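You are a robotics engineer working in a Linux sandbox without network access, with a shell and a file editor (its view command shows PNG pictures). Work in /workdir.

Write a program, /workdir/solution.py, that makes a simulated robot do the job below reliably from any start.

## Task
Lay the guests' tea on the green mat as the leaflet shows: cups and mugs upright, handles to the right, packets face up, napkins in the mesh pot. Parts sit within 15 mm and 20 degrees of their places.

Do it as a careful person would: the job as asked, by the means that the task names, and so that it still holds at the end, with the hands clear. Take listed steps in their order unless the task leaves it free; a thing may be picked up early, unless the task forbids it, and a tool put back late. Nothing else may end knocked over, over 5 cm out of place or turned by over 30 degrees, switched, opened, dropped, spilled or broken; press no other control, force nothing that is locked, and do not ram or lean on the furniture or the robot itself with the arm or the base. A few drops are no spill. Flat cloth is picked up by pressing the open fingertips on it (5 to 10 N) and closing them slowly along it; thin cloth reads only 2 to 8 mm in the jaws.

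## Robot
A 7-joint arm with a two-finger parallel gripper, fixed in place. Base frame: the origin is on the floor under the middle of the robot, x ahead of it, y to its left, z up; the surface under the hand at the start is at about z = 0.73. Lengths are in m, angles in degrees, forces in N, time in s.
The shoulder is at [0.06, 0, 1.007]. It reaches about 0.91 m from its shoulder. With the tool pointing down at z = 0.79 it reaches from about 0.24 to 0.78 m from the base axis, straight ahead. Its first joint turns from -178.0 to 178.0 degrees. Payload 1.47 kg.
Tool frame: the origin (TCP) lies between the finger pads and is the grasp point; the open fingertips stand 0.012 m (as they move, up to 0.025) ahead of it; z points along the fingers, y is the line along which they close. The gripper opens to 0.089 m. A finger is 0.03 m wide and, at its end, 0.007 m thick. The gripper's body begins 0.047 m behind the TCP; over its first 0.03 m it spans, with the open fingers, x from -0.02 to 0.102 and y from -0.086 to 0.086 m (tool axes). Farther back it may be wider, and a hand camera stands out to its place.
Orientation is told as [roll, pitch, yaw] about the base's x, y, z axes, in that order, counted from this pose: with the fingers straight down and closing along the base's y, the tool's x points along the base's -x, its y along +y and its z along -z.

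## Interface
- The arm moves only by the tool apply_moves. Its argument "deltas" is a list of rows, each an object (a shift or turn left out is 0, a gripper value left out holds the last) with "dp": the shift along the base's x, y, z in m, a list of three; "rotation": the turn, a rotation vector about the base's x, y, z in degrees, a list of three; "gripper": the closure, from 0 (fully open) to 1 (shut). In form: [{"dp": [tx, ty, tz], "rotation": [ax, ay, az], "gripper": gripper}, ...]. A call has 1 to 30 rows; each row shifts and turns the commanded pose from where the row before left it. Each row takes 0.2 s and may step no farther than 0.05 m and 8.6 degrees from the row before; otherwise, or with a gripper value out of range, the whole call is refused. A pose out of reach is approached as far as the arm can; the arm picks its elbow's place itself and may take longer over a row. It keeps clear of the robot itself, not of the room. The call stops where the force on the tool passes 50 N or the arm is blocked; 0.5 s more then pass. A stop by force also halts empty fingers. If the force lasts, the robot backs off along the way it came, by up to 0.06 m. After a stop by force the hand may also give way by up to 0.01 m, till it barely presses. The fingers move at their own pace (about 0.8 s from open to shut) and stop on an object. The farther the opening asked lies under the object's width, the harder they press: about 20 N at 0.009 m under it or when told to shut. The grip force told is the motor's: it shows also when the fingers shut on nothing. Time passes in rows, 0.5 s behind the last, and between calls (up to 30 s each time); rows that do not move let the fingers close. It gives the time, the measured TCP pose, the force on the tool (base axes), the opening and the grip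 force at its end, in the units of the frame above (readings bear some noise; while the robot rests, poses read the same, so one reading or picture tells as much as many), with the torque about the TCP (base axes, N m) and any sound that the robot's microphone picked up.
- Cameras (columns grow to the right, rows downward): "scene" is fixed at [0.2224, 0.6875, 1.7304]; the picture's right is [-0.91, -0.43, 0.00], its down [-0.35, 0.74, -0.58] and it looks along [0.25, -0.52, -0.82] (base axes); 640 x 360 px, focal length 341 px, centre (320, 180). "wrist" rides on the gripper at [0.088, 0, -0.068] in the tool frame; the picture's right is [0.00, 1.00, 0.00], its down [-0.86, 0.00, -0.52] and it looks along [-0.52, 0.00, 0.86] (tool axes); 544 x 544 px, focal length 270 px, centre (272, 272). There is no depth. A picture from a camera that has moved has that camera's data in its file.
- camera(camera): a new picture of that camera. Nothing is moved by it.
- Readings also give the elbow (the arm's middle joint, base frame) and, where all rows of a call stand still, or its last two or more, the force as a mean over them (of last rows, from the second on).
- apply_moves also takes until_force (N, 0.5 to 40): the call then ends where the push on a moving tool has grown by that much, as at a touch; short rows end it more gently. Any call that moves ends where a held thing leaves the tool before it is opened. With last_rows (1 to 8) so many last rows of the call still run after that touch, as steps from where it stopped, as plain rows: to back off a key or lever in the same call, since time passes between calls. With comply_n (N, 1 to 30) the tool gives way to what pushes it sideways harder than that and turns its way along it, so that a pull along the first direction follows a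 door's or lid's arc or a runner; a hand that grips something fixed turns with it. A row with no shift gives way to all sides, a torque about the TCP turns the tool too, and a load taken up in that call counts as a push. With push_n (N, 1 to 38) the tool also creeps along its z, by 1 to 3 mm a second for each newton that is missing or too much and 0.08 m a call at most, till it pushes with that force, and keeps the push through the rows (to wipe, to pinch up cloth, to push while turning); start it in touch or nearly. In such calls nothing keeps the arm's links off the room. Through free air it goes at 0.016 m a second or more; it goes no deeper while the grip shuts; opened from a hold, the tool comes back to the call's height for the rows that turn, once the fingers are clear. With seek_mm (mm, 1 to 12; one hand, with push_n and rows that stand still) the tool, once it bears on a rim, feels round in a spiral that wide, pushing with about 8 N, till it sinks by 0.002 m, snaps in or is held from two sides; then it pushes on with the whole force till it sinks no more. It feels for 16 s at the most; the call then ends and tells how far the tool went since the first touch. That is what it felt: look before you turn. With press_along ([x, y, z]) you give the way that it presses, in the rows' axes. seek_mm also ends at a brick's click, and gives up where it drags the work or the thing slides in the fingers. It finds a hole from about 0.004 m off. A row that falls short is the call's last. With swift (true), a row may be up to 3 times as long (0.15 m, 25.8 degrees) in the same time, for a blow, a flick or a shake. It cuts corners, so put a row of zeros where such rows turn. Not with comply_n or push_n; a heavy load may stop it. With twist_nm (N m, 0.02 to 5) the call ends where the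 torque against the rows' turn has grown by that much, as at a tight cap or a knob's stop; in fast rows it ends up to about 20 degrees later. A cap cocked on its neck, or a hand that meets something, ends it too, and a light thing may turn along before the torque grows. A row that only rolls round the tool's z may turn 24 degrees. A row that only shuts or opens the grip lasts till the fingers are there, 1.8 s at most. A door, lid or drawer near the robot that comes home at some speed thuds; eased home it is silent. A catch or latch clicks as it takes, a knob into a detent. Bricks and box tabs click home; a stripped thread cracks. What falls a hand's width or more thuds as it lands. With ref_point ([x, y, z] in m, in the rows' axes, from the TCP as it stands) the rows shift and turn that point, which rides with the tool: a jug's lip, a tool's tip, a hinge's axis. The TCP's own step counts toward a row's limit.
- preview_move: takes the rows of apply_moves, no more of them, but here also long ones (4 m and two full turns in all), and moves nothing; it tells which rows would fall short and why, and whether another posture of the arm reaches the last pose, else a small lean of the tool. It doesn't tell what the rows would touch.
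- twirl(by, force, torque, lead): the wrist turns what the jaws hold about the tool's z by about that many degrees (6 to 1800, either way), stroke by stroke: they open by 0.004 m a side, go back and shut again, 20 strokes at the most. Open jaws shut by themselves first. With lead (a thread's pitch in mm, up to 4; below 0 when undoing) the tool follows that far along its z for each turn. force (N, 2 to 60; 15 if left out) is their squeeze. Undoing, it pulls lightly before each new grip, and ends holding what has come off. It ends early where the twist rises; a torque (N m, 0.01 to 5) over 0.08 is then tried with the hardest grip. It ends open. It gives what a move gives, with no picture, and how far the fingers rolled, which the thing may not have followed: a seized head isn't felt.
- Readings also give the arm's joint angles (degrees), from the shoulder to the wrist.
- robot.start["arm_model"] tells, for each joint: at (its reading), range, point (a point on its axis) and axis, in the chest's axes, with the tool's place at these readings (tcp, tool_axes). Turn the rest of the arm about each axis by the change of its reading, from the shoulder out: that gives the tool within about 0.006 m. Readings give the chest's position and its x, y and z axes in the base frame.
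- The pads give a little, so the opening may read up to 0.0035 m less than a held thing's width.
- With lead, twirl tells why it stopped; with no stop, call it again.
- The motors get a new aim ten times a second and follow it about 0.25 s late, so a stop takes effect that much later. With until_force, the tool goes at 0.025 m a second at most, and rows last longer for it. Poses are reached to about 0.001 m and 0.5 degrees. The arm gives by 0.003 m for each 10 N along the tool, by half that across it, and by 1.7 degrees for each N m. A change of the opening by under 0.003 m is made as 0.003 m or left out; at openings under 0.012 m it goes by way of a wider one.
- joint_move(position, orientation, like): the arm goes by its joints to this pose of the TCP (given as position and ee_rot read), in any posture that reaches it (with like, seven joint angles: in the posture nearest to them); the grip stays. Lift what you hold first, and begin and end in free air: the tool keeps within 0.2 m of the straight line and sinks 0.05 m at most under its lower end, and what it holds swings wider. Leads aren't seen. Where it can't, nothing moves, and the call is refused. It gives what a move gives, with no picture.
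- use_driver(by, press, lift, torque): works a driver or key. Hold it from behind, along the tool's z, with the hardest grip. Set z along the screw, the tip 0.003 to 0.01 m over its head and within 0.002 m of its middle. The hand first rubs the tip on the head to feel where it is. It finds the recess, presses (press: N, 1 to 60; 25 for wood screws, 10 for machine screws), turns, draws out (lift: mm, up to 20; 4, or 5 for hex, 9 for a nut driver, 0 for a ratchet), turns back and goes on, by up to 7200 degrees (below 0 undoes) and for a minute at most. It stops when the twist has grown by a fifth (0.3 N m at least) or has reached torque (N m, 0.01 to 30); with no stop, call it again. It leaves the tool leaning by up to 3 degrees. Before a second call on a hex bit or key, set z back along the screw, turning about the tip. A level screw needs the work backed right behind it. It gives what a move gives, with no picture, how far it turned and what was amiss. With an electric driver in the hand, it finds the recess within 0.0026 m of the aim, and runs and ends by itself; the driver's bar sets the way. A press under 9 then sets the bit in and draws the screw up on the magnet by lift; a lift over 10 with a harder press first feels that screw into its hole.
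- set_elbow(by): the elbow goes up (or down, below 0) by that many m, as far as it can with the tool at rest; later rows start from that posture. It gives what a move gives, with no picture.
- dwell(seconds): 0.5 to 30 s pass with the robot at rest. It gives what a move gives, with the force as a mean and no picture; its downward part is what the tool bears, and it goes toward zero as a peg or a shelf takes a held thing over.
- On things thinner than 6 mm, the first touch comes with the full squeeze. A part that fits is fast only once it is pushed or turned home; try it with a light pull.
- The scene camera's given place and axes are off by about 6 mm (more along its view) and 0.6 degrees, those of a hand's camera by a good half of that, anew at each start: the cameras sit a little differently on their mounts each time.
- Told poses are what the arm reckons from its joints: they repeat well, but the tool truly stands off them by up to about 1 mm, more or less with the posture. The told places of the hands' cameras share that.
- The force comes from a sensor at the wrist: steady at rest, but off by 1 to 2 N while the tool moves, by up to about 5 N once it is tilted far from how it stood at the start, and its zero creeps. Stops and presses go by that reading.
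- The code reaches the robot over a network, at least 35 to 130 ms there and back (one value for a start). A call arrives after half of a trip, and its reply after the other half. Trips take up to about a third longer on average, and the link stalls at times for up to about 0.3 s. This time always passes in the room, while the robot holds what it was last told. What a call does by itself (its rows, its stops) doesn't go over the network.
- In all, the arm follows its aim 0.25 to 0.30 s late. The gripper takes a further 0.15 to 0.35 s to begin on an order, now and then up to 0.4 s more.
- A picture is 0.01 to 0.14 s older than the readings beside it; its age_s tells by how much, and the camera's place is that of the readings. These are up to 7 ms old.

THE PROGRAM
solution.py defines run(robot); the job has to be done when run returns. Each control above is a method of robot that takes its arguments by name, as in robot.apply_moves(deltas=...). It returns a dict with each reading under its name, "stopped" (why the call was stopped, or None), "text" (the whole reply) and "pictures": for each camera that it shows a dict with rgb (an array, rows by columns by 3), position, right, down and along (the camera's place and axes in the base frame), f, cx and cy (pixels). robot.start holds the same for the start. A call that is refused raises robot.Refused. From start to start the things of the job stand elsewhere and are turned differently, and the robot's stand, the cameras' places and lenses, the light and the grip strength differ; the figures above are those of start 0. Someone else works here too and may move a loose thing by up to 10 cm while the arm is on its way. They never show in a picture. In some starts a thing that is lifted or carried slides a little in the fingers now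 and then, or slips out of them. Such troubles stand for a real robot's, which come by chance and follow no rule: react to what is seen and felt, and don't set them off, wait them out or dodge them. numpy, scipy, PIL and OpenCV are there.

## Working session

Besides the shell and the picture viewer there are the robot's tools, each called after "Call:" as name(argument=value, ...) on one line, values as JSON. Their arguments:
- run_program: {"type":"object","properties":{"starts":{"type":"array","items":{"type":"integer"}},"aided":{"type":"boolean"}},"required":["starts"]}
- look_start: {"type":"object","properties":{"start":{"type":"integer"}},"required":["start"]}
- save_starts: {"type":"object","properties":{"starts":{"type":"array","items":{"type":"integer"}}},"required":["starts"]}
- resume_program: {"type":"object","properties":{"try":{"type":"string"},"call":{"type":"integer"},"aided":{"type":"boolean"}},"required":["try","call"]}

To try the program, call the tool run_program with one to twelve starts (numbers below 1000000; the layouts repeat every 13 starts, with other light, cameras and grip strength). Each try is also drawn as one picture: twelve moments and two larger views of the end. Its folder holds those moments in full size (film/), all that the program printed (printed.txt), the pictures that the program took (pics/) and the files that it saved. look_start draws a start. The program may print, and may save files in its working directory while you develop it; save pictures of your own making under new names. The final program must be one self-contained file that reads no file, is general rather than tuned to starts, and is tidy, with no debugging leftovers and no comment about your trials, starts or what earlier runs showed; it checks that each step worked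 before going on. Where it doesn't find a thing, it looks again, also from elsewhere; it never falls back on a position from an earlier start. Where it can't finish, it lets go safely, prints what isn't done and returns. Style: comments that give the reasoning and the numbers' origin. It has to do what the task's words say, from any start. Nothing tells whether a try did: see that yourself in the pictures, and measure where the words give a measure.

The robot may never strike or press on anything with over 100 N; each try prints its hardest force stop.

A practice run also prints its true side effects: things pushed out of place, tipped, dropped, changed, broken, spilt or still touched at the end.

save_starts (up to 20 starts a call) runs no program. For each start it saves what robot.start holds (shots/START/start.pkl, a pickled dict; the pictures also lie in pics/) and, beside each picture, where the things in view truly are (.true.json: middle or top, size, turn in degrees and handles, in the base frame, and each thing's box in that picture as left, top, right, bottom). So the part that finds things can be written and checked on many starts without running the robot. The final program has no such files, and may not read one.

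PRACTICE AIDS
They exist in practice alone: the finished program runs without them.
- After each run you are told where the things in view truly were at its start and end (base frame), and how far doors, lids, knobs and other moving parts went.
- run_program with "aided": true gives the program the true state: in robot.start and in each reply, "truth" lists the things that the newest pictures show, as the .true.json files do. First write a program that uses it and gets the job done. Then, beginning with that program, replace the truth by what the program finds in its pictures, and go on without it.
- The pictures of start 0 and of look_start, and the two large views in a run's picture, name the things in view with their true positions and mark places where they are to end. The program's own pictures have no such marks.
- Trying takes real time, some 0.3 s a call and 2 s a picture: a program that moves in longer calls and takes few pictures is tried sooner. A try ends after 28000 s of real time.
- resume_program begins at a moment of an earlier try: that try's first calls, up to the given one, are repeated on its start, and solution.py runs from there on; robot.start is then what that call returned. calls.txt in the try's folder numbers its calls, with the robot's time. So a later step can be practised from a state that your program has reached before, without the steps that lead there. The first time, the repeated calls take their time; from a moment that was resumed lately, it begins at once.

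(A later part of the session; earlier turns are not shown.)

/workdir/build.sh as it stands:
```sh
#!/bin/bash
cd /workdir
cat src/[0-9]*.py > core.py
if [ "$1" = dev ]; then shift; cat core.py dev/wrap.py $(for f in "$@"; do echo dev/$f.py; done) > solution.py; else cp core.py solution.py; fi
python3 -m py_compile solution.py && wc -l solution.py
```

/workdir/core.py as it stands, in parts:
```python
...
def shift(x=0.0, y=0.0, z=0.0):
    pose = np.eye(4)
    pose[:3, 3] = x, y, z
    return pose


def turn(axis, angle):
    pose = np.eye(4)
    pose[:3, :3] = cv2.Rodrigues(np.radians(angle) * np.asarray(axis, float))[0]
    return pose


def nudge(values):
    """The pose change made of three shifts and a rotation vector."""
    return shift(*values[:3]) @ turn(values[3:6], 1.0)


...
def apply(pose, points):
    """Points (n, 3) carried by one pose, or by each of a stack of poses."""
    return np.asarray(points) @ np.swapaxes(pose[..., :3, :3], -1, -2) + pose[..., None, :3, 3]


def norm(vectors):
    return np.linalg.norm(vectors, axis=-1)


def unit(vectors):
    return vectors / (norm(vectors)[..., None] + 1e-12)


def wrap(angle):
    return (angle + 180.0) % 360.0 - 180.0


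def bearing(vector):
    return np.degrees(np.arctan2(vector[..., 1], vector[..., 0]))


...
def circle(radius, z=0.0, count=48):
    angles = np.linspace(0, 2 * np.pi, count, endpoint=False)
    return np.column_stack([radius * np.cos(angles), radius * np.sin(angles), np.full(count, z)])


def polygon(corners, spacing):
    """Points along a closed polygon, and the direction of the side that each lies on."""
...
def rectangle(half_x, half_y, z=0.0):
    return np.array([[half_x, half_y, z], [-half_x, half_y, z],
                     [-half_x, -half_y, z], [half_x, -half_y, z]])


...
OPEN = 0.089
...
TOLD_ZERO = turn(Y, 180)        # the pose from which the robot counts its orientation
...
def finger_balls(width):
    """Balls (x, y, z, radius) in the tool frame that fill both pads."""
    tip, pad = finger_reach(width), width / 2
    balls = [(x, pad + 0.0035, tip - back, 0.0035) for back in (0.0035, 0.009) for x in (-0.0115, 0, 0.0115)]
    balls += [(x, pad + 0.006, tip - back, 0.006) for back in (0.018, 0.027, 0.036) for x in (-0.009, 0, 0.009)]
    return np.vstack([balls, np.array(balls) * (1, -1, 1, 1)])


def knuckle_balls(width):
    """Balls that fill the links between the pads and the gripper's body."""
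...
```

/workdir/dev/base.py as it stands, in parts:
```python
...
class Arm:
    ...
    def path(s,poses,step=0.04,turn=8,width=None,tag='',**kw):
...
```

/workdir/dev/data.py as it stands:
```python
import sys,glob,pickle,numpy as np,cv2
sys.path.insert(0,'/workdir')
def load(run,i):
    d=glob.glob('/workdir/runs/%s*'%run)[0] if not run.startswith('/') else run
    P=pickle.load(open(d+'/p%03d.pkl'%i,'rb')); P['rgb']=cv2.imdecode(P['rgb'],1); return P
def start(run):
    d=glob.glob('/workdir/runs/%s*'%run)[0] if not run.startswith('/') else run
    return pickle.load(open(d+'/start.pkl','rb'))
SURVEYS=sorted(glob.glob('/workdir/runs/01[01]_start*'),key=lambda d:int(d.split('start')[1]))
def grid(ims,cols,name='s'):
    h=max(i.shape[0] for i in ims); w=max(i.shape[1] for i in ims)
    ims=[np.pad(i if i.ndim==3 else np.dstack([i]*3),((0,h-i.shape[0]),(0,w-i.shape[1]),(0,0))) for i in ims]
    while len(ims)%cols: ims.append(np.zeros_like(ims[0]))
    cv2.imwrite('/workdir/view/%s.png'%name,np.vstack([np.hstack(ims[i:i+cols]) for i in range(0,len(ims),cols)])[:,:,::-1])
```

View /workdir/view/s.png

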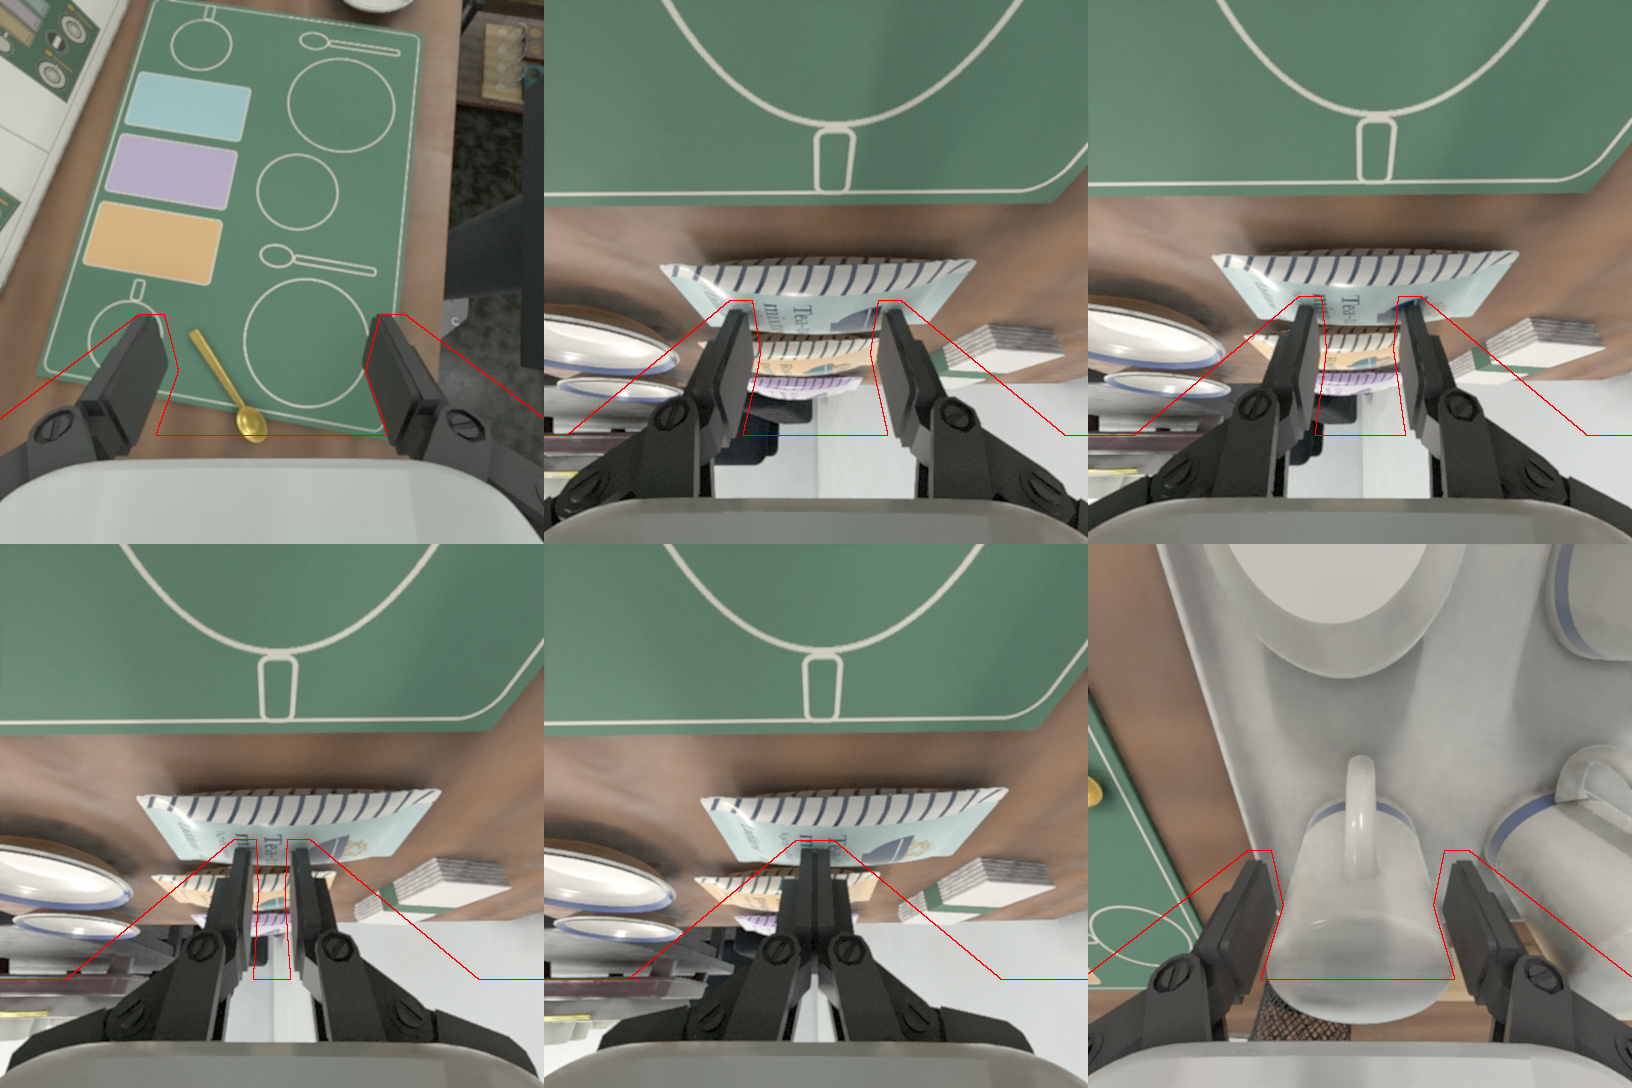

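```bash
cd /workdir && cat > src/3_pictures.py <<'EOF'

# ---------------------------------------------------------------------------- pictures

class Shot:
    """A picture in log colours, with the camera's pose. Pixels that the hand hides are NaN."""

    def __init__(self, picture, hand=None, width=OPEN, mounting=np.eye(4), tint=0.0):
        self.pose = shift(*picture["position"])
        self.pose[:3, :3] = np.column_stack([picture["right"], picture["down"], picture["along"]])
        self.pose = self.pose @ mounting
        self.focal, self.centre = picture["f"], np.array([picture["cx"], picture["cy"]]) - 0.5
        # The logarithm turns brightness and tint into offsets; 6 counts keep down the grain in black.
        self.colours = np.log(cv2.GaussianBlur(picture["rgb"].astype(np.float32), (0, 0), 0.7) + 6)
        self.colours -= np.float32(tint)
        if hand is not None:
            hidden = np.zeros(self.colours.shape[:2], np.uint8)
            corners = np.array(list(itertools.product((-1, 1), repeat=3)))
            for balls, side in itertools.product((finger_balls(width), knuckle_balls(width)), (-1, 1)):
                balls = balls[balls[:, 1] * side > 0]
                points = (balls[:, None, :3] + (balls[:, None, 3:] + 0.001) * corners).reshape(-1, 3)
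                cv2.fillConvexPoly(hidden, cv2.convexHull(self.pixels(apply(hand, points)).astype(np.int32)), 1)
            hidden[int(0.8 * len(hidden)):] = 1         # the gripper's body fills the lowest fifth
            self.colours[hidden > 0] = np.nan

    def pixels(self, points):
        local = (points - self.pose[:3, 3]) @ self.pose[:3, :3]
        return local[..., :2] * (self.focal / np.maximum(local[..., 2:], 0.005)) + self.centre

    def at(self, pixels):
        """The colours at an array (n, m, 2) of pixels, NaN where they are not seen."""
        pixels = pixels.astype(np.float32)
        return np.concatenate([cv2.remap(self.colours, pixels[first:first + 30000], None, cv2.INTER_LINEAR,
                                         borderValue=(np.nan,) * 3) for first in range(0, len(pixels), 30000)])

    def sample(self, points):
        return self.at(self.pixels(points))


def ramp(values, low, high):
    return np.clip((values - low) / (high - low), 0, 1)


def grid(centre, half_x, half_y, step):
    """A level grid (n, m, 3) of points in the frame of a pose."""
    x, y = np.meshgrid(*(np.arange(-round(half / step), round(half / step) + 1) * step
                         for half in (half_x, half_y)), indexing="ij")
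    return apply(centre, np.stack([x, y, 0 * x], axis=-1))


# ---------------------------------------------------------------------------- the mat

# What is printed on the mat, in its frame, measured in close pictures.
MAT_HALF, MAT_THICKNESS = (0.155, 0.210), 0.004
MAT_BORDER = (0.151, 0.206)
FIELDS = {"orange": (0.082, 0.075), "purple": (0.082, 0.0), "blue": (0.082, -0.075)}
MUG_PLACES = (0.085, 0.166), (0.085, -0.152)
SAUCER_PLACES = (-0.075, 0.141), (-0.075, -0.105)
SPOON_PLACES = (-0.0755, 0.068), (-0.0755, -0.178)
POT_PLACE = (-0.045, 0.0)
MAT_RINGS = ([(place, 0.033) for place in MUG_PLACES] + [(place, 0.056) for place in SAUCER_PLACES]
             + [(POT_PLACE, 0.040)])


def find_mat(shot, height):
    """The mat's pose to about a grid step, and a score up to 1.

    It is a green rectangle with the three fields as a gap in its far half.
    """
    step = 0.005
    points = grid(shift(0.25, 0, height), 0.95, 1.1, step)
    red, green, blue = np.moveaxis(np.nan_to_num(shot.sample(points)), -1, 0)
    greenness = ramp(green - (red + np.maximum(red, blue)) / 2, 0.05, 0.2) * (green > blue)
    best = (0.0, None)
    for yaw in range(-180, 180, 3):
        x, y, _ = np.moveaxis(grid(turn(Z, -yaw), 0.3, 0.3, step), -1, 0)
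        beyond = np.maximum(np.abs(x) - MAT_HALF[0], np.abs(y) - MAT_HALF[1])
        pattern = np.where(beyond < 0, 1.0, np.where(beyond < 0.025, -1.0, 0.0))
        pattern[(np.abs(x - FIELDS["purple"][0]) < 0.061) & (np.abs(y) < 0.107)] = -1
        scores = cv2.filter2D(greenness, -1, pattern / (pattern > 0).sum())
        if scores.max() > best[0]:
            best = scores.max(), shift(*points[np.unravel_index(scores.argmax(), scores.shape)]) @ turn(Z, yaw)
    return best


def calibrate(shots, mat):
    """Fits the mat's pose and the hand camera's mounting to the printed lines.

    Returns both, and the share of the lines that lie within a pixel of where they should.
    """
    lines = [polygon(rectangle(*MAT_BORDER), 0.008)]
    lines += [polygon(circle(radius) + (*place, 0), 0.008) for place, radius in MAT_RINGS]
    points, tangents = (np.vstack(column) for column in zip(*lines))
    told = [shot.pose for shot in shots]

    def unpack(values):
        return shift(*values[:3]) @ mat @ turn(Z, values[3]), nudge(values[4:])

    def project(values, points):
        pose, mounting = unpack(values)
        for shot, camera in zip(shots, told):
            shot.pose = camera @ mounting
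        return np.array([shot.pixels(apply(pose, points)) for shot in shots])

    # How far each value may be off: the mat roughly found, the mounting as the interface says.
    doubt = np.array([0.02, 0.02, 0.003, 5] + [0.004] * 3 + [0.5] * 3)
    values = np.zeros(10)
    for reach in (12, 8, 4, 3, 3):
        pixels = project(values, points)
        across = unit(project(values, points + 0.001 * tangents) - pixels)[..., ::-1] * (1, -1)
        steps = np.arange(-reach - 2, reach + 2.1, 0.25)
        light = np.array([shot.at(start[:, None] + way[:, None] * steps[:, None])[..., 0]
                          for shot, start, way in zip(shots, pixels, across)])
        ridge = np.nan_to_num(light[..., 8:-8] - np.maximum(light[..., :-16], light[..., 16:]))
        ridge = ndimage.gaussian_filter1d(ridge, 2)
        seen = ridge.max(axis=-1) > 0.1
        found = pixels + across * steps[8:-8][ridge.argmax(axis=-1)][..., None]

        def misses(values):
            return np.r_[((project(values, points) - found) * across).sum(axis=-1)[seen], 0.5 * values / doubt]

        values = optimize.least_squares(misses, values, x_scale=doubt, loss="cauchy", f_scale=reach / 6).x
    good = (np.abs(misses(values)[:-10]) < 1).sum()
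    return *unpack(values), good / np.isfinite(light).all(axis=-1).sum()
EOF
cat >> dev/data.py <<'EOF'
from core import *
def pose_of(r):
    p=shift(*r['position']); p[:3,:3]=Rotation.from_euler('xyz',r['ee_rot'],degrees=True).as_matrix(); return p@TOLD_ZERO
def shot(P,mounting=np.eye(4),tint=0.0): return Shot(P,pose_of(P['reading']),P['reading']['grip_width'],mounting,tint)
def truths(d):
    T={}
    for f in sorted(glob.glob(d+'/p[0-9]*.pkl')):
        for t in pickle.load(open(f,'rb'))['truth'] or []: T[(t['name'],round(t['centre'][0],2),round(t['centre'][1],2))]=t
    return list(T.values())
EOF
sed -i 's/^def grid(ims/def sheet(ims/' dev/data.py
./build.sh && cat > /tmp/a.py <<'EOF'
import sys,time; sys.path.insert(0,'/workdir/dev')
from data import *
np.set_printoptions(precision=3,suppress=True,linewidth=200)
CAL={}
for d in SURVEYS:
    t0=time.time()
    S=[shot(load(d,i)) for i in range(4)]
    sc,m=find_mat(S[0],0.734); t1=time.time()
    mat,mount,q=calibrate(S,m)
    T=truths(d); t=[t for t in T if 'mat' in t['name']][0]
    print(d[-2:],'%.2f %.2f'%(sc,q),'rough',(m[:2,3]-t['centre'][:2])*1000,'err',(mat[:3,3]-[*t['centre'][:2],.734])*1000,'%.2f'%wrap(bearing(mat[:,0])-t['yaw']-90),mount[:3,3]*1000,Rotation.from_matrix(mount[:3,:3]).as_rotvec(degrees=True),'%.1f %.1f'%(t1-t0,time.time()-t1))
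    CAL[d]=mat,mount
pickle.dump(CAL,open('/tmp/cal.pkl','wb'))
print(set(t['name'] for t in T))
EOF
python3 /tmp/a.py
```

```text
460 solution.py
13 0.89 0.91 rough [3. 5.] err [-0.291 -0.27   0.062] 0.08 [ 3.204  3.734 -6.8  ] [ 0.066 -0.001  0.15 ] 0.6 0.1
14 0.92 0.92 rough [-2.  5.] err [-0.619 -0.575  0.471] -0.04 [ 4.021 -0.444 -8.012] [ 0.044 -0.039  0.085] 0.6 0.1
15 0.88 0.93 rough [-7.  0.] err [-0.344  0.402 -0.406] 0.21 [ -2.62   -0.467 -17.331] [-0.127  0.031 -0.088] 0.6 0.1
16 0.93 0.91 rough [3. 0.] err [-0.017 -1.055 -0.185] 0.05 [ 4.231  4.461 -3.244] [ 0.079 -0.266 -0.371] 0.6 0.1
17 0.80 0.91 rough [-2.  0.] err [-0.469  0.179  1.372] 0.34 [-0.138 -3.3   -6.123] [-0.087 -0.024 -0.311] 0.6 0.1
18 0.92 0.92 rough [-2.  0.] err [-0.34  -0.2    0.213] 0.31 [ 1.458  1.752 -4.243] [-0.076 -0.203 -0.216] 0.6 0.1
19 0.88 0.92 rough [-7.  0.] err [ 0.256 -0.891 -0.062] 0.35 [ 0.89  -1.975 -5.721] [ 0.217 -0.188 -0.38 ] 0.6 0.1
20 0.86 0.91 rough [-7.  0.] err [-0.365 -0.51  -0.322] 0.26 [-0.878 -3.469  4.347] [ 0.094  0.34  -0.479] 0.6 0.1
21 0.90 0.93 rough [-2. -5.] err [ 0.252 -0.413 -0.623] 0.27 [-3.6    0.981  1.39 ] [ 0.19   0.212 -0.9  ] 0.6 0.1
22 0.93 0.90 rough [7. 3.] err [-0.318 -1.83   1.127] 0.28 [-0.916  4.459 -1.322] [-0.34   0.018 -0.183] 0.6 0.1
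23 0.87 0.90 rough [3. 5.] err [0.175 0.431 0.427] 0.13 [ 2.583  2.405 -6.505] [-0.083  0.335 -0.25 ] 0.6 0.1
24 0.89 0.92 rough [3. 0.] err [ 0.228 -0.29   0.051] 0.26 [-0.563 -1.859 -4.338] [-0.265 -0.122  0.082] 0.6 0.1
25 0.89 0.91 rough [-2.  0.] err [-0.444  0.326 -0.164] 0.07 [-1.621 -0.52   1.272] [-0.033  0.425 -0.052] 0.6 0.1
{'orange snack packet', 'small mesh pot', 'cup tray', 'spoon rest', 'tea setting leaflet', 'green tea mat', 'blue snack packet', 'purple snack packet', 'brass spoon', 'red brittle carton', 'napkin bundle', 'banded cup', 'banded mug', 'banded saucer'}
```

```bash
cd /workdir && sed -i 's/doubt = np.array(\[0.02, 0.02, 0.003, 5\] + \[0.004\] \* 3 + \[0.5\] \* 3)/doubt = np.array([0.02, 0.02, 0.003, 5, 0.004, 0.004, 0.01, 0.5, 0.5, 0.5])/' src/3_pictures.py && ./build.sh && cat > /tmp/a.py <<'EOF'
import sys,time; sys.path.insert(0,'/workdir/dev')
from data import *
np.set_printoptions(precision=2,suppress=True,linewidth=200)
CAL={}
for d in SURVEYS:
    Ps=[load(d,i) for i in range(4)]
    sc,m=find_mat(shot(Ps[0]),0.734)
    mat,mount,q=calibrate([shot(P) for P in Ps],m)
    CAL[d]=mat,mount
    # residuals vs radius
    S=[shot(P,mount) for P in Ps]
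    lines = [polygon(rectangle(*MAT_BORDER), 0.008)]+[polygon(circle(radius) + (*place, 0), 0.008) for place, radius in MAT_RINGS]
    points, tangents = (np.vstack(column) for column in zip(*lines))
    A=[];b=[]
    for s in S:
        px=s.pixels(apply(mat,points)); ac=unit(s.pixels(apply(mat,points+.001*tangents))-px)[:,::-1]*(1,-1)
        st=np.arange(-5,5.1,.25); l=s.at(px[:,None]+ac[:,None]*st[:,None])[...,0]
        r=ndimage.gaussian_filter1d(np.nan_to_num(l[:,8:-8]-np.maximum(l[:,:-16],l[:,16:])),2); ok=r.max(1)>.1; o=st[8:-8][r.argmax(1)]; ok&=abs(o)<1.5
        q=(px-272)/270; A.append(np.c_[(q*ac).sum(1),(q*ac).sum(1)*(q**2).sum(1)][ok]); b.append(o[ok])
    A=np.vstack(A); b=np.concatenate(b)
    col=lambda s,u,v: np.nanmedian(s.sample(grid(mat@shift(u,v),.02,.01,.002)),axis=(0,1))
    cs=np.array([[col(s,*FIELDS[k]) for k in FIELDS]+[col(s,-.045,0)] for s in S])
    c=cs[0]; g=np.nanmean(c,0)
    print(d[-2:],'rms %.2f'%b.std(),np.linalg.lstsq(A,b)[0],'g',g,'per pic',np.nanmean(cs-c,axis=(1,2))[1:],(c-g).ravel())
pickle.dump(CAL,open('/tmp/cal.pkl','wb'))
EOF
python3 /tmp/a.py 2>&1 | grep -v -i warn
```

```text
460 solution.py
13 rms 0.40 [-0.24  0.49] g [4.68 4.79 4.64] per pic [-0.02  0.07  0.1 ] [ 0.48  0.1  -0.26  0.23  0.05  0.38  0.02  0.21  0.37 -0.73 -0.36 -0.49]
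14 rms 0.42 [-0.16  0.31] g [4.36 4.44 4.3 ] per pic [ 0.09 -0.   -0.04] [ 0.52  0.15 -0.22  0.21  0.02  0.36  0.07  0.26  0.42 -0.8  -0.43 -0.56]
15 rms 0.40 [-0.07  0.22] g [4.6  4.69 4.6 ] per pic [0.1  0.09 0.07] [ 0.49  0.11 -0.26  0.23  0.05  0.39 -0.02  0.19  0.34 -0.71 -0.34 -0.47]
16 rms 0.41 [-0.36  0.47] g [4.71 4.8  4.7 ] per pic [ 0.05 -0.01 -0.01] [ 0.44  0.05 -0.3   0.23  0.05  0.38  0.09  0.29  0.44 -0.76 -0.4  -0.52]
17 rms 0.40 [-0.21  0.41] g [4.98 4.99 4.82] per pic [0.11 0.14 0.11] [ 0.46  0.1  -0.26  0.22  0.05  0.37  0.02  0.2   0.36 -0.7  -0.35 -0.47]
18 rms 0.41 [-0.28  0.43] g [4.6  4.75 4.69] per pic [0.12 0.12 0.03] [ 0.56  0.18 -0.18  0.2   0.01  0.35  0.03  0.23  0.38 -0.79 -0.42 -0.55]
19 rms 0.43 [-0.18  0.27] g [4.87 4.94 4.81] per pic [-0.05 -0.09  0.04] [ 0.46  0.1  -0.25  0.21  0.04  0.36  0.03  0.2   0.36 -0.7  -0.35 -0.47]
20 rms 0.39 [-0.04  0.16] g [4.74 4.82 4.75] per pic [-0.07  0.03 -0.03] [ 0.52  0.14 -0.22  0.2   0.02  0.35  0.05  0.25  0.4  -0.77 -0.41 -0.53]
21 rms 0.40 [-0.15  0.33] g [4.79 4.91 4.82] per pic [0.08 0.06 0.12] [ 0.49  0.12 -0.24  0.24  0.06  0.38 -0.02  0.17  0.33 -0.71 -0.36 -0.47]
22 rms 0.48 [-0.31  0.4 ] g [4.78 4.89 4.76] per pic [-0.05  0.01  0.  ] [ 0.43  0.07 -0.3   0.23  0.05  0.38  0.06  0.25  0.41 -0.73 -0.37 -0.49]
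23 rms 0.41 [-0.19  0.45] g [4.85 4.89 4.72] per pic [ 0.05  0.12 -0.  ] [ 0.45  0.09 -0.27  0.22  0.04  0.37  0.08  0.26  0.41 -0.74 -0.39 -0.51]
24 rms 0.39 [0.03 0.09] g [4.84 4.89 4.76] per pic [0.07 0.03 0.08] [ 0.46  0.09 -0.26  0.24  0.07  0.38  0.04  0.22  0.38 -0.74 -0.38 -0.5 ]
25 rms 0.43 [0.05 0.02] g [4.75 4.86 4.7 ] per pic [ 0.08  0.12 -0.02] [ 0.45  0.08 -0.28  0.23  0.04  0.37  0.07  0.26  0.42 -0.75 -0.39 -0.52]
```

```bash
cd /workdir && cat >> dev/data.py <<'EOF'
def tint_of(S,mat):
    return np.nanmedian(np.concatenate([s.sample(grid(mat,.14,.19,.005)).reshape(-1,3) for s in S]),0)-np.array([-1.25,-0.83,-1.02])
def truth_pose(t):
    n=t['name']; y=t['yaw']; c=np.array(t['centre'],float); z=t['foot_top_z'][0]
    if 'packet' in n or 'napkin' in n or 'mat' in n or 'leaflet' in n: y+=90
    if n in('banded cup','banded mug'):
        c[:2]-=np.array([np.cos(np.radians(y)),np.sin(np.radians(y))])*(t['size'][0]-.058)/2
    return shift(c[0],c[1],z)@turn(Z,y)
def survey(d,idx=range(9)):
    mat,mount=pickle.load(open('/tmp/cal.pkl','rb'))[d]
    Ps=[load(d,i) for i in idx]; tint=tint_of([shot(load(d,i),mount) for i in range(4)],mat)
    return mat,[shot(P,mount,tint) for P in Ps]
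def show(c,gain=1.0): return np.clip(np.exp(np.nan_to_num(c,nan=-9))*200*gain,0,255).astype(np.uint8)
EOF
cat > /tmp/a.py <<'EOF'
import sys,time,warnings; sys.path.insert(0,'/workdir/dev'); warnings.simplefilter('ignore')
from data import *
np.set_printoptions(precision=2,suppress=True,linewidth=200)
H={'orange snack packet':.017,'blue snack packet':.017,'purple snack packet':.017,'brass spoon':.004,'napkin bundle':.018,'banded saucer':.017,'small mesh pot':.088,'spoon rest':.008}
acc={k:[] for k in H}
for d in SURVEYS:
    mat,S=survey(d)
    for t in truths(d):
        if t['name'] not in H: continue
        p=truth_pose(t)@shift(z=H[t['name']]); G=grid(p,.07,.06 if 'sau' in t['name'] else .045,.0004)
        best=None
        for s in S:
            c=s.sample(G); v=s.pose[:3,3]-p[:3,3]; k=v[2]/norm(v)
            if np.isnan(c).mean()<.02 and (best is None or k>best[0]): best=k,c
        if best: acc[t['name']].append(best[1])
ims=[]
for k in H:
    m=np.nanmedian(acc[k],0); im=np.ascontiguousarray(show(m)[::-1,::-1]); h,w=im.shape[:2]
    for i in range(-7,8): cv2.line(im,(0,h//2+i*25),(8 if i else 20,h//2+i*25),(255,0,0)); cv2.line(im,(w//2+i*25,0),(w//2+i*25,8 if i else 20),(255,0,0))
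    ims.append(im)
for k in H: ims.append(np.ascontiguousarray(show(acc[k][3])[::-1,::-1]))
sheet([cv2.resize(i,None,fx=1.2,fy=1.2) for i in ims[:4]+ims[8:12]+ims[4:8]],4)
pickle.dump(acc,open('/tmp/acc.pkl','wb'))
def st(k,x0,x1,y0,y1):
    a=np.array(acc[k]); n,m=a.shape[1:3]; f=lambda v,n:int(n//2+v/.0004)
    c=np.nanmedian(a[:,f(x0,n):f(x1,n),f(y0,m):f(y1,m)],axis=(1,2)); v=np.c_[c.mean(1),c[:,0]-c[:,1],c[:,1]-c[:,2]]
    print(k,(x0,y0),'L,a,b',np.median(v,0),v.min(0),v.max(0))
for k in list(H)[:3]: st(k,-.05,.05,-.015,.02); st(k,.015,.025,-.005,.008)
st('brass spoon',-.045,.01,-.0015,.0015); st('brass spoon',.03,.048,-.005,.005); st('napkin bundle',.02,.05,-.02,.02); st('napkin bundle',-.005,.005,-.02,.02); st('napkin bundle',-.05,.05,.035,.044)
st('banded saucer',-.02,.02,-.02,.02); st('spoon rest',-.02,.02,-.02,.02); st('small mesh pot',-.01,.01,-.01,.01)
EOF
python3 /tmp/a.py
```

```text
orange snack packet (-0.05, -0.015) L,a,b [-0.38  0.18  0.27] [-0.47  0.15  0.26] [-0.3   0.2   0.28]
orange snack packet (0.015, -0.005) L,a,b [-1.13 -0.57 -0.06] [-1.2  -0.63 -0.07] [-1.05 -0.42 -0.04]
blue snack packet (-0.05, -0.015) L,a,b [-0.28 -0.12 -0.03] [-0.38 -0.15 -0.04] [-0.19 -0.1  -0.02]
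blue snack packet (0.015, -0.005) L,a,b [-1.25 -0.24 -0.34] [-1.33 -0.26 -0.38] [-1.17 -0.18 -0.25]
purple snack packet (-0.05, -0.015) L,a,b [-0.18  0.02 -0.08] [-0.28 -0.   -0.11] [-0.06  0.05 -0.07]
purple snack packet (0.015, -0.005) L,a,b [-0.94  0.27 -0.54] [-1.02  0.12 -0.6 ] [-0.43  0.32 -0.24]
brass spoon (-0.045, -0.0015) L,a,b [-0.92  0.2   0.73] [-1.05  0.15  0.6 ] [-0.47  0.24  0.78]
brass spoon (0.03, -0.005) L,a,b [-1.03  0.23  0.89] [-1.37  0.2   0.78] [-0.82  0.27  0.97]
napkin bundle (0.02, -0.02) L,a,b [-0.19  0.   -0.  ] [-0.41 -0.02 -0.02] [-0.05  0.03  0.  ]
napkin bundle (-0.005, -0.02) L,a,b [-1.11 -0.39  0.18] [-1.32 -0.39  0.18] [-0.98 -0.37  0.19]
napkin bundle (-0.05, 0.035) L,a,b [-1.11  0.29  0.17] [-1.4   0.27  0.14] [-0.97  0.32  0.22]
banded saucer (-0.02, -0.02) L,a,b [-0.17  0.01  0.02] [-0.45 -0.03  0.  ] [-0.07  0.04  0.02]
spoon rest (-0.02, -0.02) L,a,b [-0.67  0.22  0.33] [-0.78  0.18  0.31] [-0.58  0.25  0.35]
small mesh pot (-0.01, -0.01) L,a,b [-1.96  0.04 -0.02] [-2.49 -0.03 -0.07] [-1.47  0.32  0.18]
```

View /workdir/view/s.png

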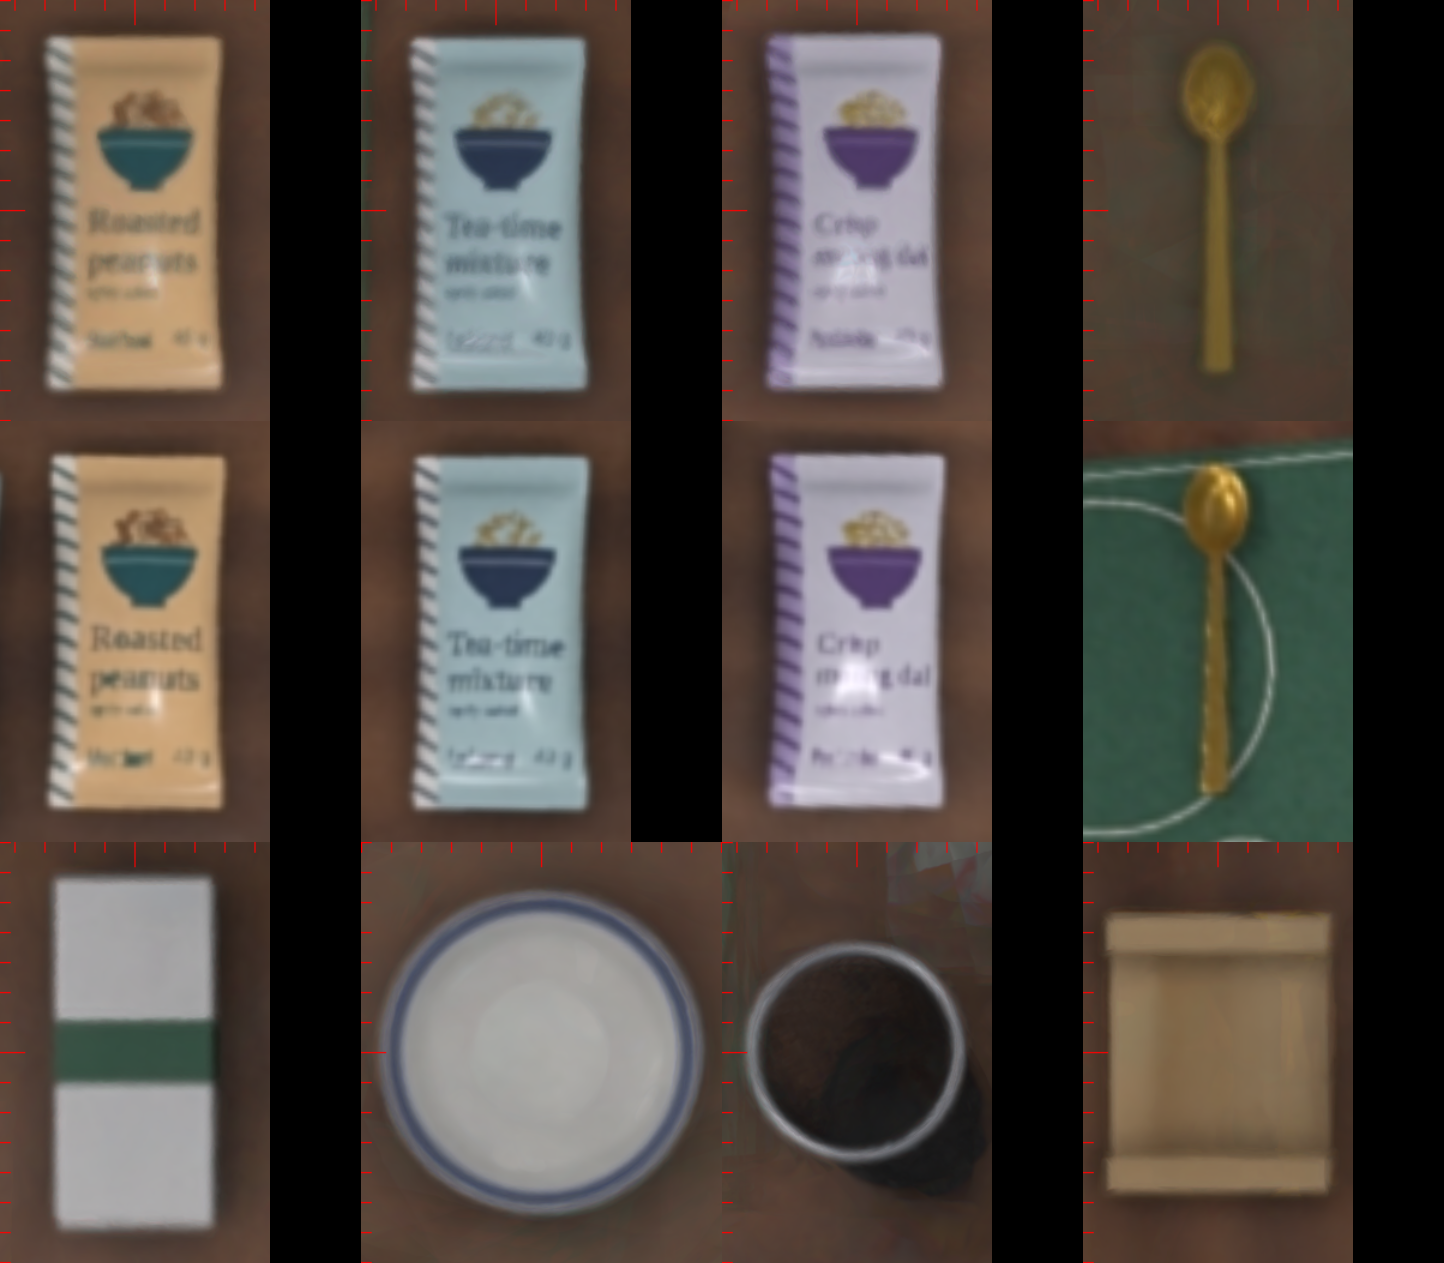

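```bash
cd /workdir && ls runs/006_start1/*.pkl | xargs -n1 basename | tr '\n' ' ' && cat > /tmp/a.py <<'EOF'
import sys,time,warnings; sys.path.insert(0,'/workdir/dev'); warnings.simplefilter('ignore')
from data import *
ims=[]
for f in sorted(glob.glob('/workdir/runs/006*/p*.pkl')):
    P=pickle.load(open(f,'rb'))
    if P['rgb'].shape[0]!=544: continue
    im=cv2.resize(P['rgb'][:500],None,fx=.55,fy=.55,interpolation=cv2.INTER_AREA); cv2.putText(im,f.split('/')[-1][:-4],(4,14),0,.45,(255,255,0)); ims.append(im)
sheet(ims[:24],6)
EOF
python3 /tmp/a.py; cat dev/e3.py
```

```text
p00_look.pkl p01_at.pkl p02_over.pkl p03_m30.pkl p04_60.pkl p05_sc.pkl p06_lying.pkl p07_15.pkl p08_m30.pkl p09_up.pkl p10_top.pkl p11_look.pkl p12_at.pkl p13_over.pkl p14_m30.pkl p15_60.pkl p16_sc.pkl p17_lying.pkl p18_15.pkl p19_m30.pkl p20_up.pkl p21_top.pkl def run(robot):
    a=Arm(robot)
    def swing(G,H,t0,t1,back,dz=0):
        n=int(abs(t1-t0)/7.5)+1
        return [(G-tool(H,t)[:,2]*back+[0,0,dz],tool(H,t)) for t in np.linspace(t0,t1,n+1)[1:]]
    for name,near,S,hg,hh in (('mug',[0.418,0.354],[0.50,0.0,0.734],0.036,0.072),('cup',[0.311,0.351],[0.50,-0.1,0.734],0.024,0.055)):
        a.jump([0.38,0.3,0.95],tool(180)); a.pic('look')
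        t=a.true('banded '+name,np.array(near)); say('=====',tt(t)); S=np.array(S)
        def T(): say('   ',tt(a.true('banded '+name,a.p)))
        h=t['yaw']; c=np.array(t['centre'])-heading(h)*(t['size'][0]-0.058)/2
        back=0.013
        G=np.r_[c[:2],0.734+hg]
        a.go(G+[0,0,0.1],tool(h),width=0.075); a.go(G+[0,0,back],until_force=8); a.pic('at'); a.grip(0.04); T()
        a.go(G+[0,0,0.1]); T()
        H=0
        a.jump(S+[0,0,hg+0.1],tool(H)); a.pic('over'); T()
        a.go(S+[0,0,hg+back+0.008]);a.go(S+[0,0,hg+back-0.004],until_force=4); T()
        G=a.p+a.R[:,2]*back; a.grip(0.064); T()
        a.path(swing(G,H,0,-30,back),tag='to-30'); a.pic('m30'); a.grip(0.04); T()
        a.go(a.cp+[0,0,0.03]); G=G+[0,0,0.03]
        a.path(swing(G,H,-30,60,back),tag='to60'); a.pic('60'); a.pic('sc','scene'); T()
        a.go(a.cp+[0,0,S[2]+0.029+0.008-G[2]]); a.go(a.cp+[0,0,-0.012],until_force=4); T()
        G=a.p+a.R[:,2]*back; a.grip(0.064); T(); a.pic('lying')
        a.path(swing(G,H,60,15,back),tag='to15'); T(); a.pic('15')
        a.path(swing(G,H,15,-30,back),tag='to-30'); T(); a.pic('m30'); a.grip(0.04); T()
        a.go(a.cp+[0,0,0.03]); G=G+[0,0,0.03]
        a.path(swing(G,H,-30,60,back),tag='to60'); T()
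        a.go(a.cp+[0,0,S[2]+hh-hg+0.008-G[2]]); a.go(a.cp+[0,0,-0.016],until_force=4); T(); a.pic('up')
        G=a.p+a.R[:,2]*back; a.grip(0.066); T()
        a.path(swing(G,H,60,0,back+0.004),tag='to0'); T(); a.pic('top')
        a.go(a.cp+[0,0,0.1]); T()
```

View /workdir/view/s.png

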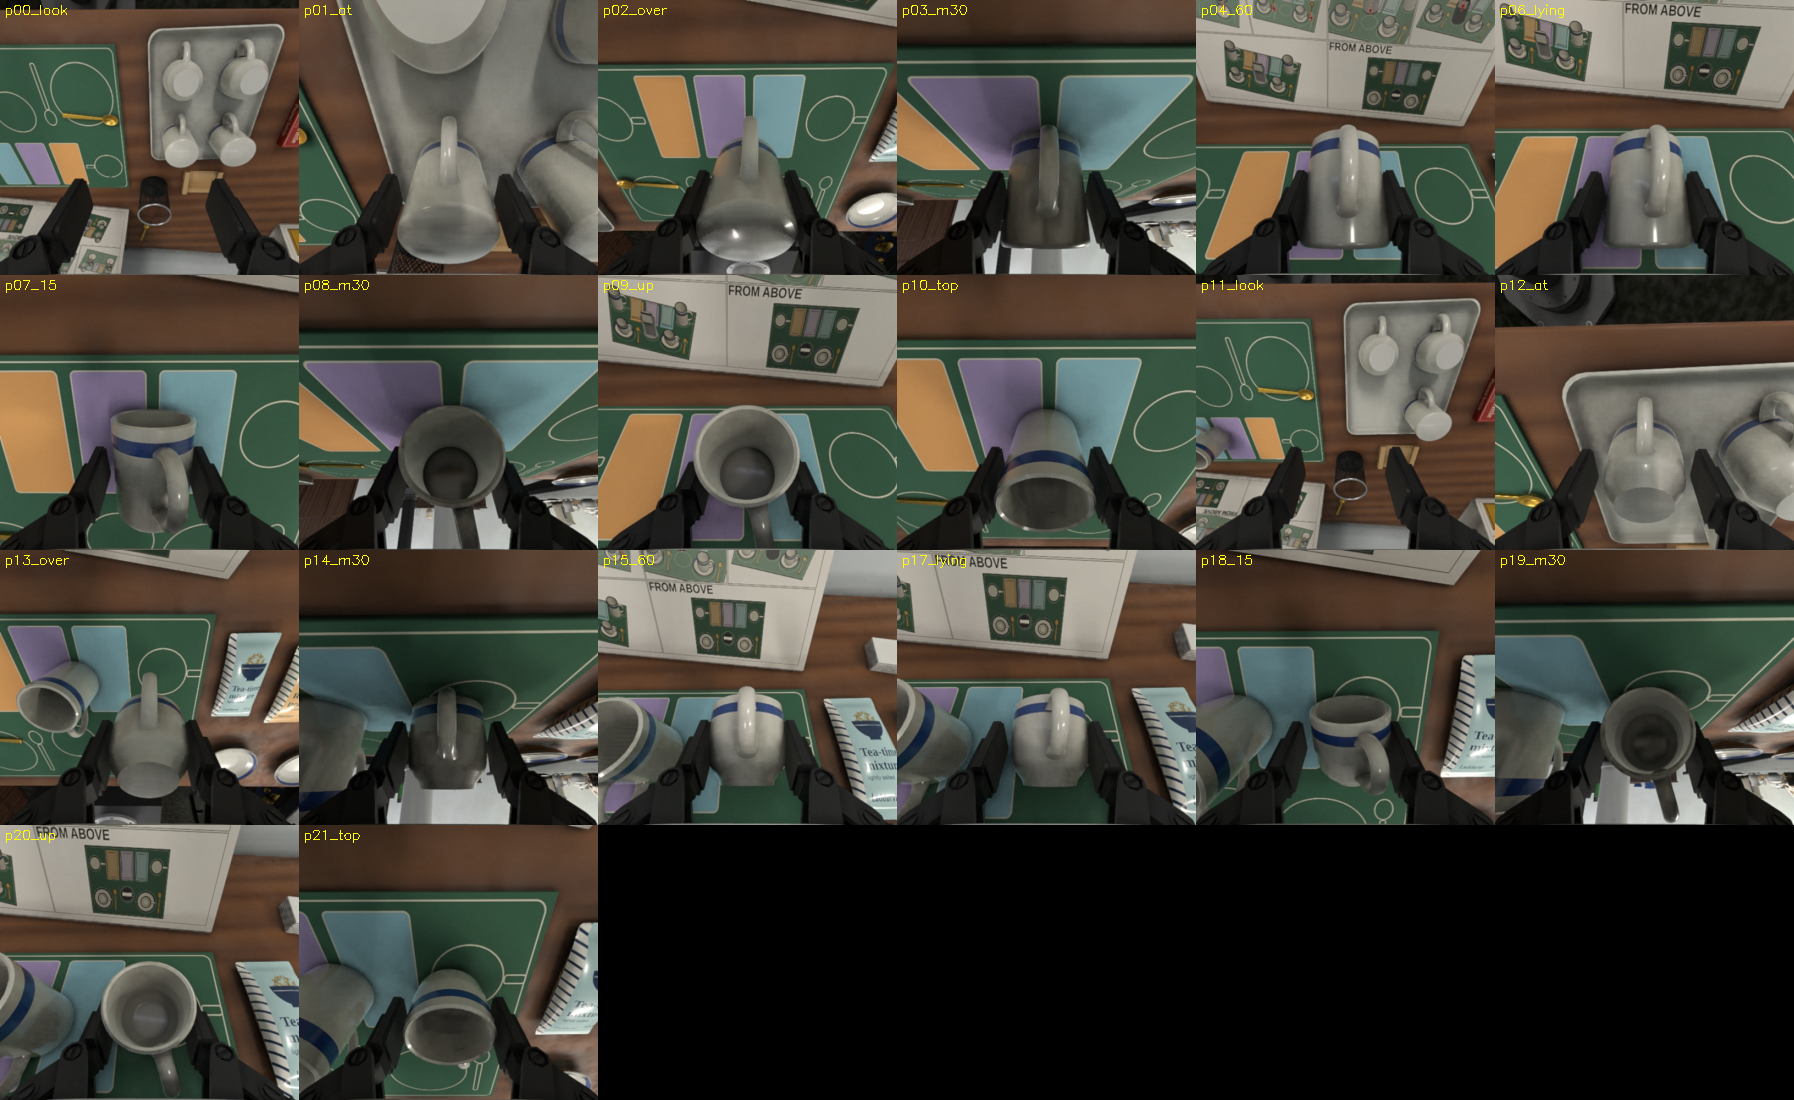

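```bash
cd /workdir && cat > /tmp/a.py <<'EOF'
import sys,time,warnings; sys.path.insert(0,'/workdir/dev'); warnings.simplefilter('ignore')
from data import *
acc={}
for d in SURVEYS:
    mat,S=survey(d)
    for t in truths(d):
        if t['name'] not in ('banded cup','banded mug'): continue
        p=truth_pose(t); h=t['size'][2]
        G=grid(p@shift(0.015,0,.04)@turn(X,90),.05,.05,.00025)
        for s in S:
            v=unit((s.pose[:3,3]-p[:3,3])@p[:3,:3]); c=s.sample(G)
            if abs(v[1])>.6 and np.isnan(c).mean()<.1: acc.setdefault((t['name'],'side',v[1]>0),[]).append(c-np.nanmedian(c))
            if v[2]>.93:
                c=s.sample(grid(p@shift(0.015,0,h),.05,.05,.00025))
                if np.isnan(c).mean()<.1: acc.setdefault((t['name'],'top',0),[]).append(c-np.nanmedian(c))
                c=s.sample(grid(p@shift(0.015,0,h-.02),.05,.05,.00025))
                if np.isnan(c).mean()<.1: acc.setdefault((t['name'],'top',1),[]).append(c-np.nanmedian(c))
ims=[]
for k in sorted(acc):
    m=np.nanmean(acc[k],0); im=np.ascontiguousarray(np.clip(128+m*220,0,255).astype(np.uint8).transpose(1,0,2)[::-1]); print(k,len(acc[k]))
    for i in range(-5,8): cv2.line(im,(0,200+i*40),(8 if i else 20,200+i*40),(255,0,0)); cv2.line(im,(140+i*40,0),(140+i*40,8 if i else 20),(255,0,0))
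    ims.append(im)
sheet(ims,4)
EOF
python3 /tmp/a.py
```

```text
('banded cup', 'side', np.True_) 5
('banded cup', 'top', 0) 25
('banded cup', 'top', 1) 25
('banded mug', 'side', np.True_) 2
('banded mug', 'top', 0) 26
('banded mug', 'top', 1) 26
```

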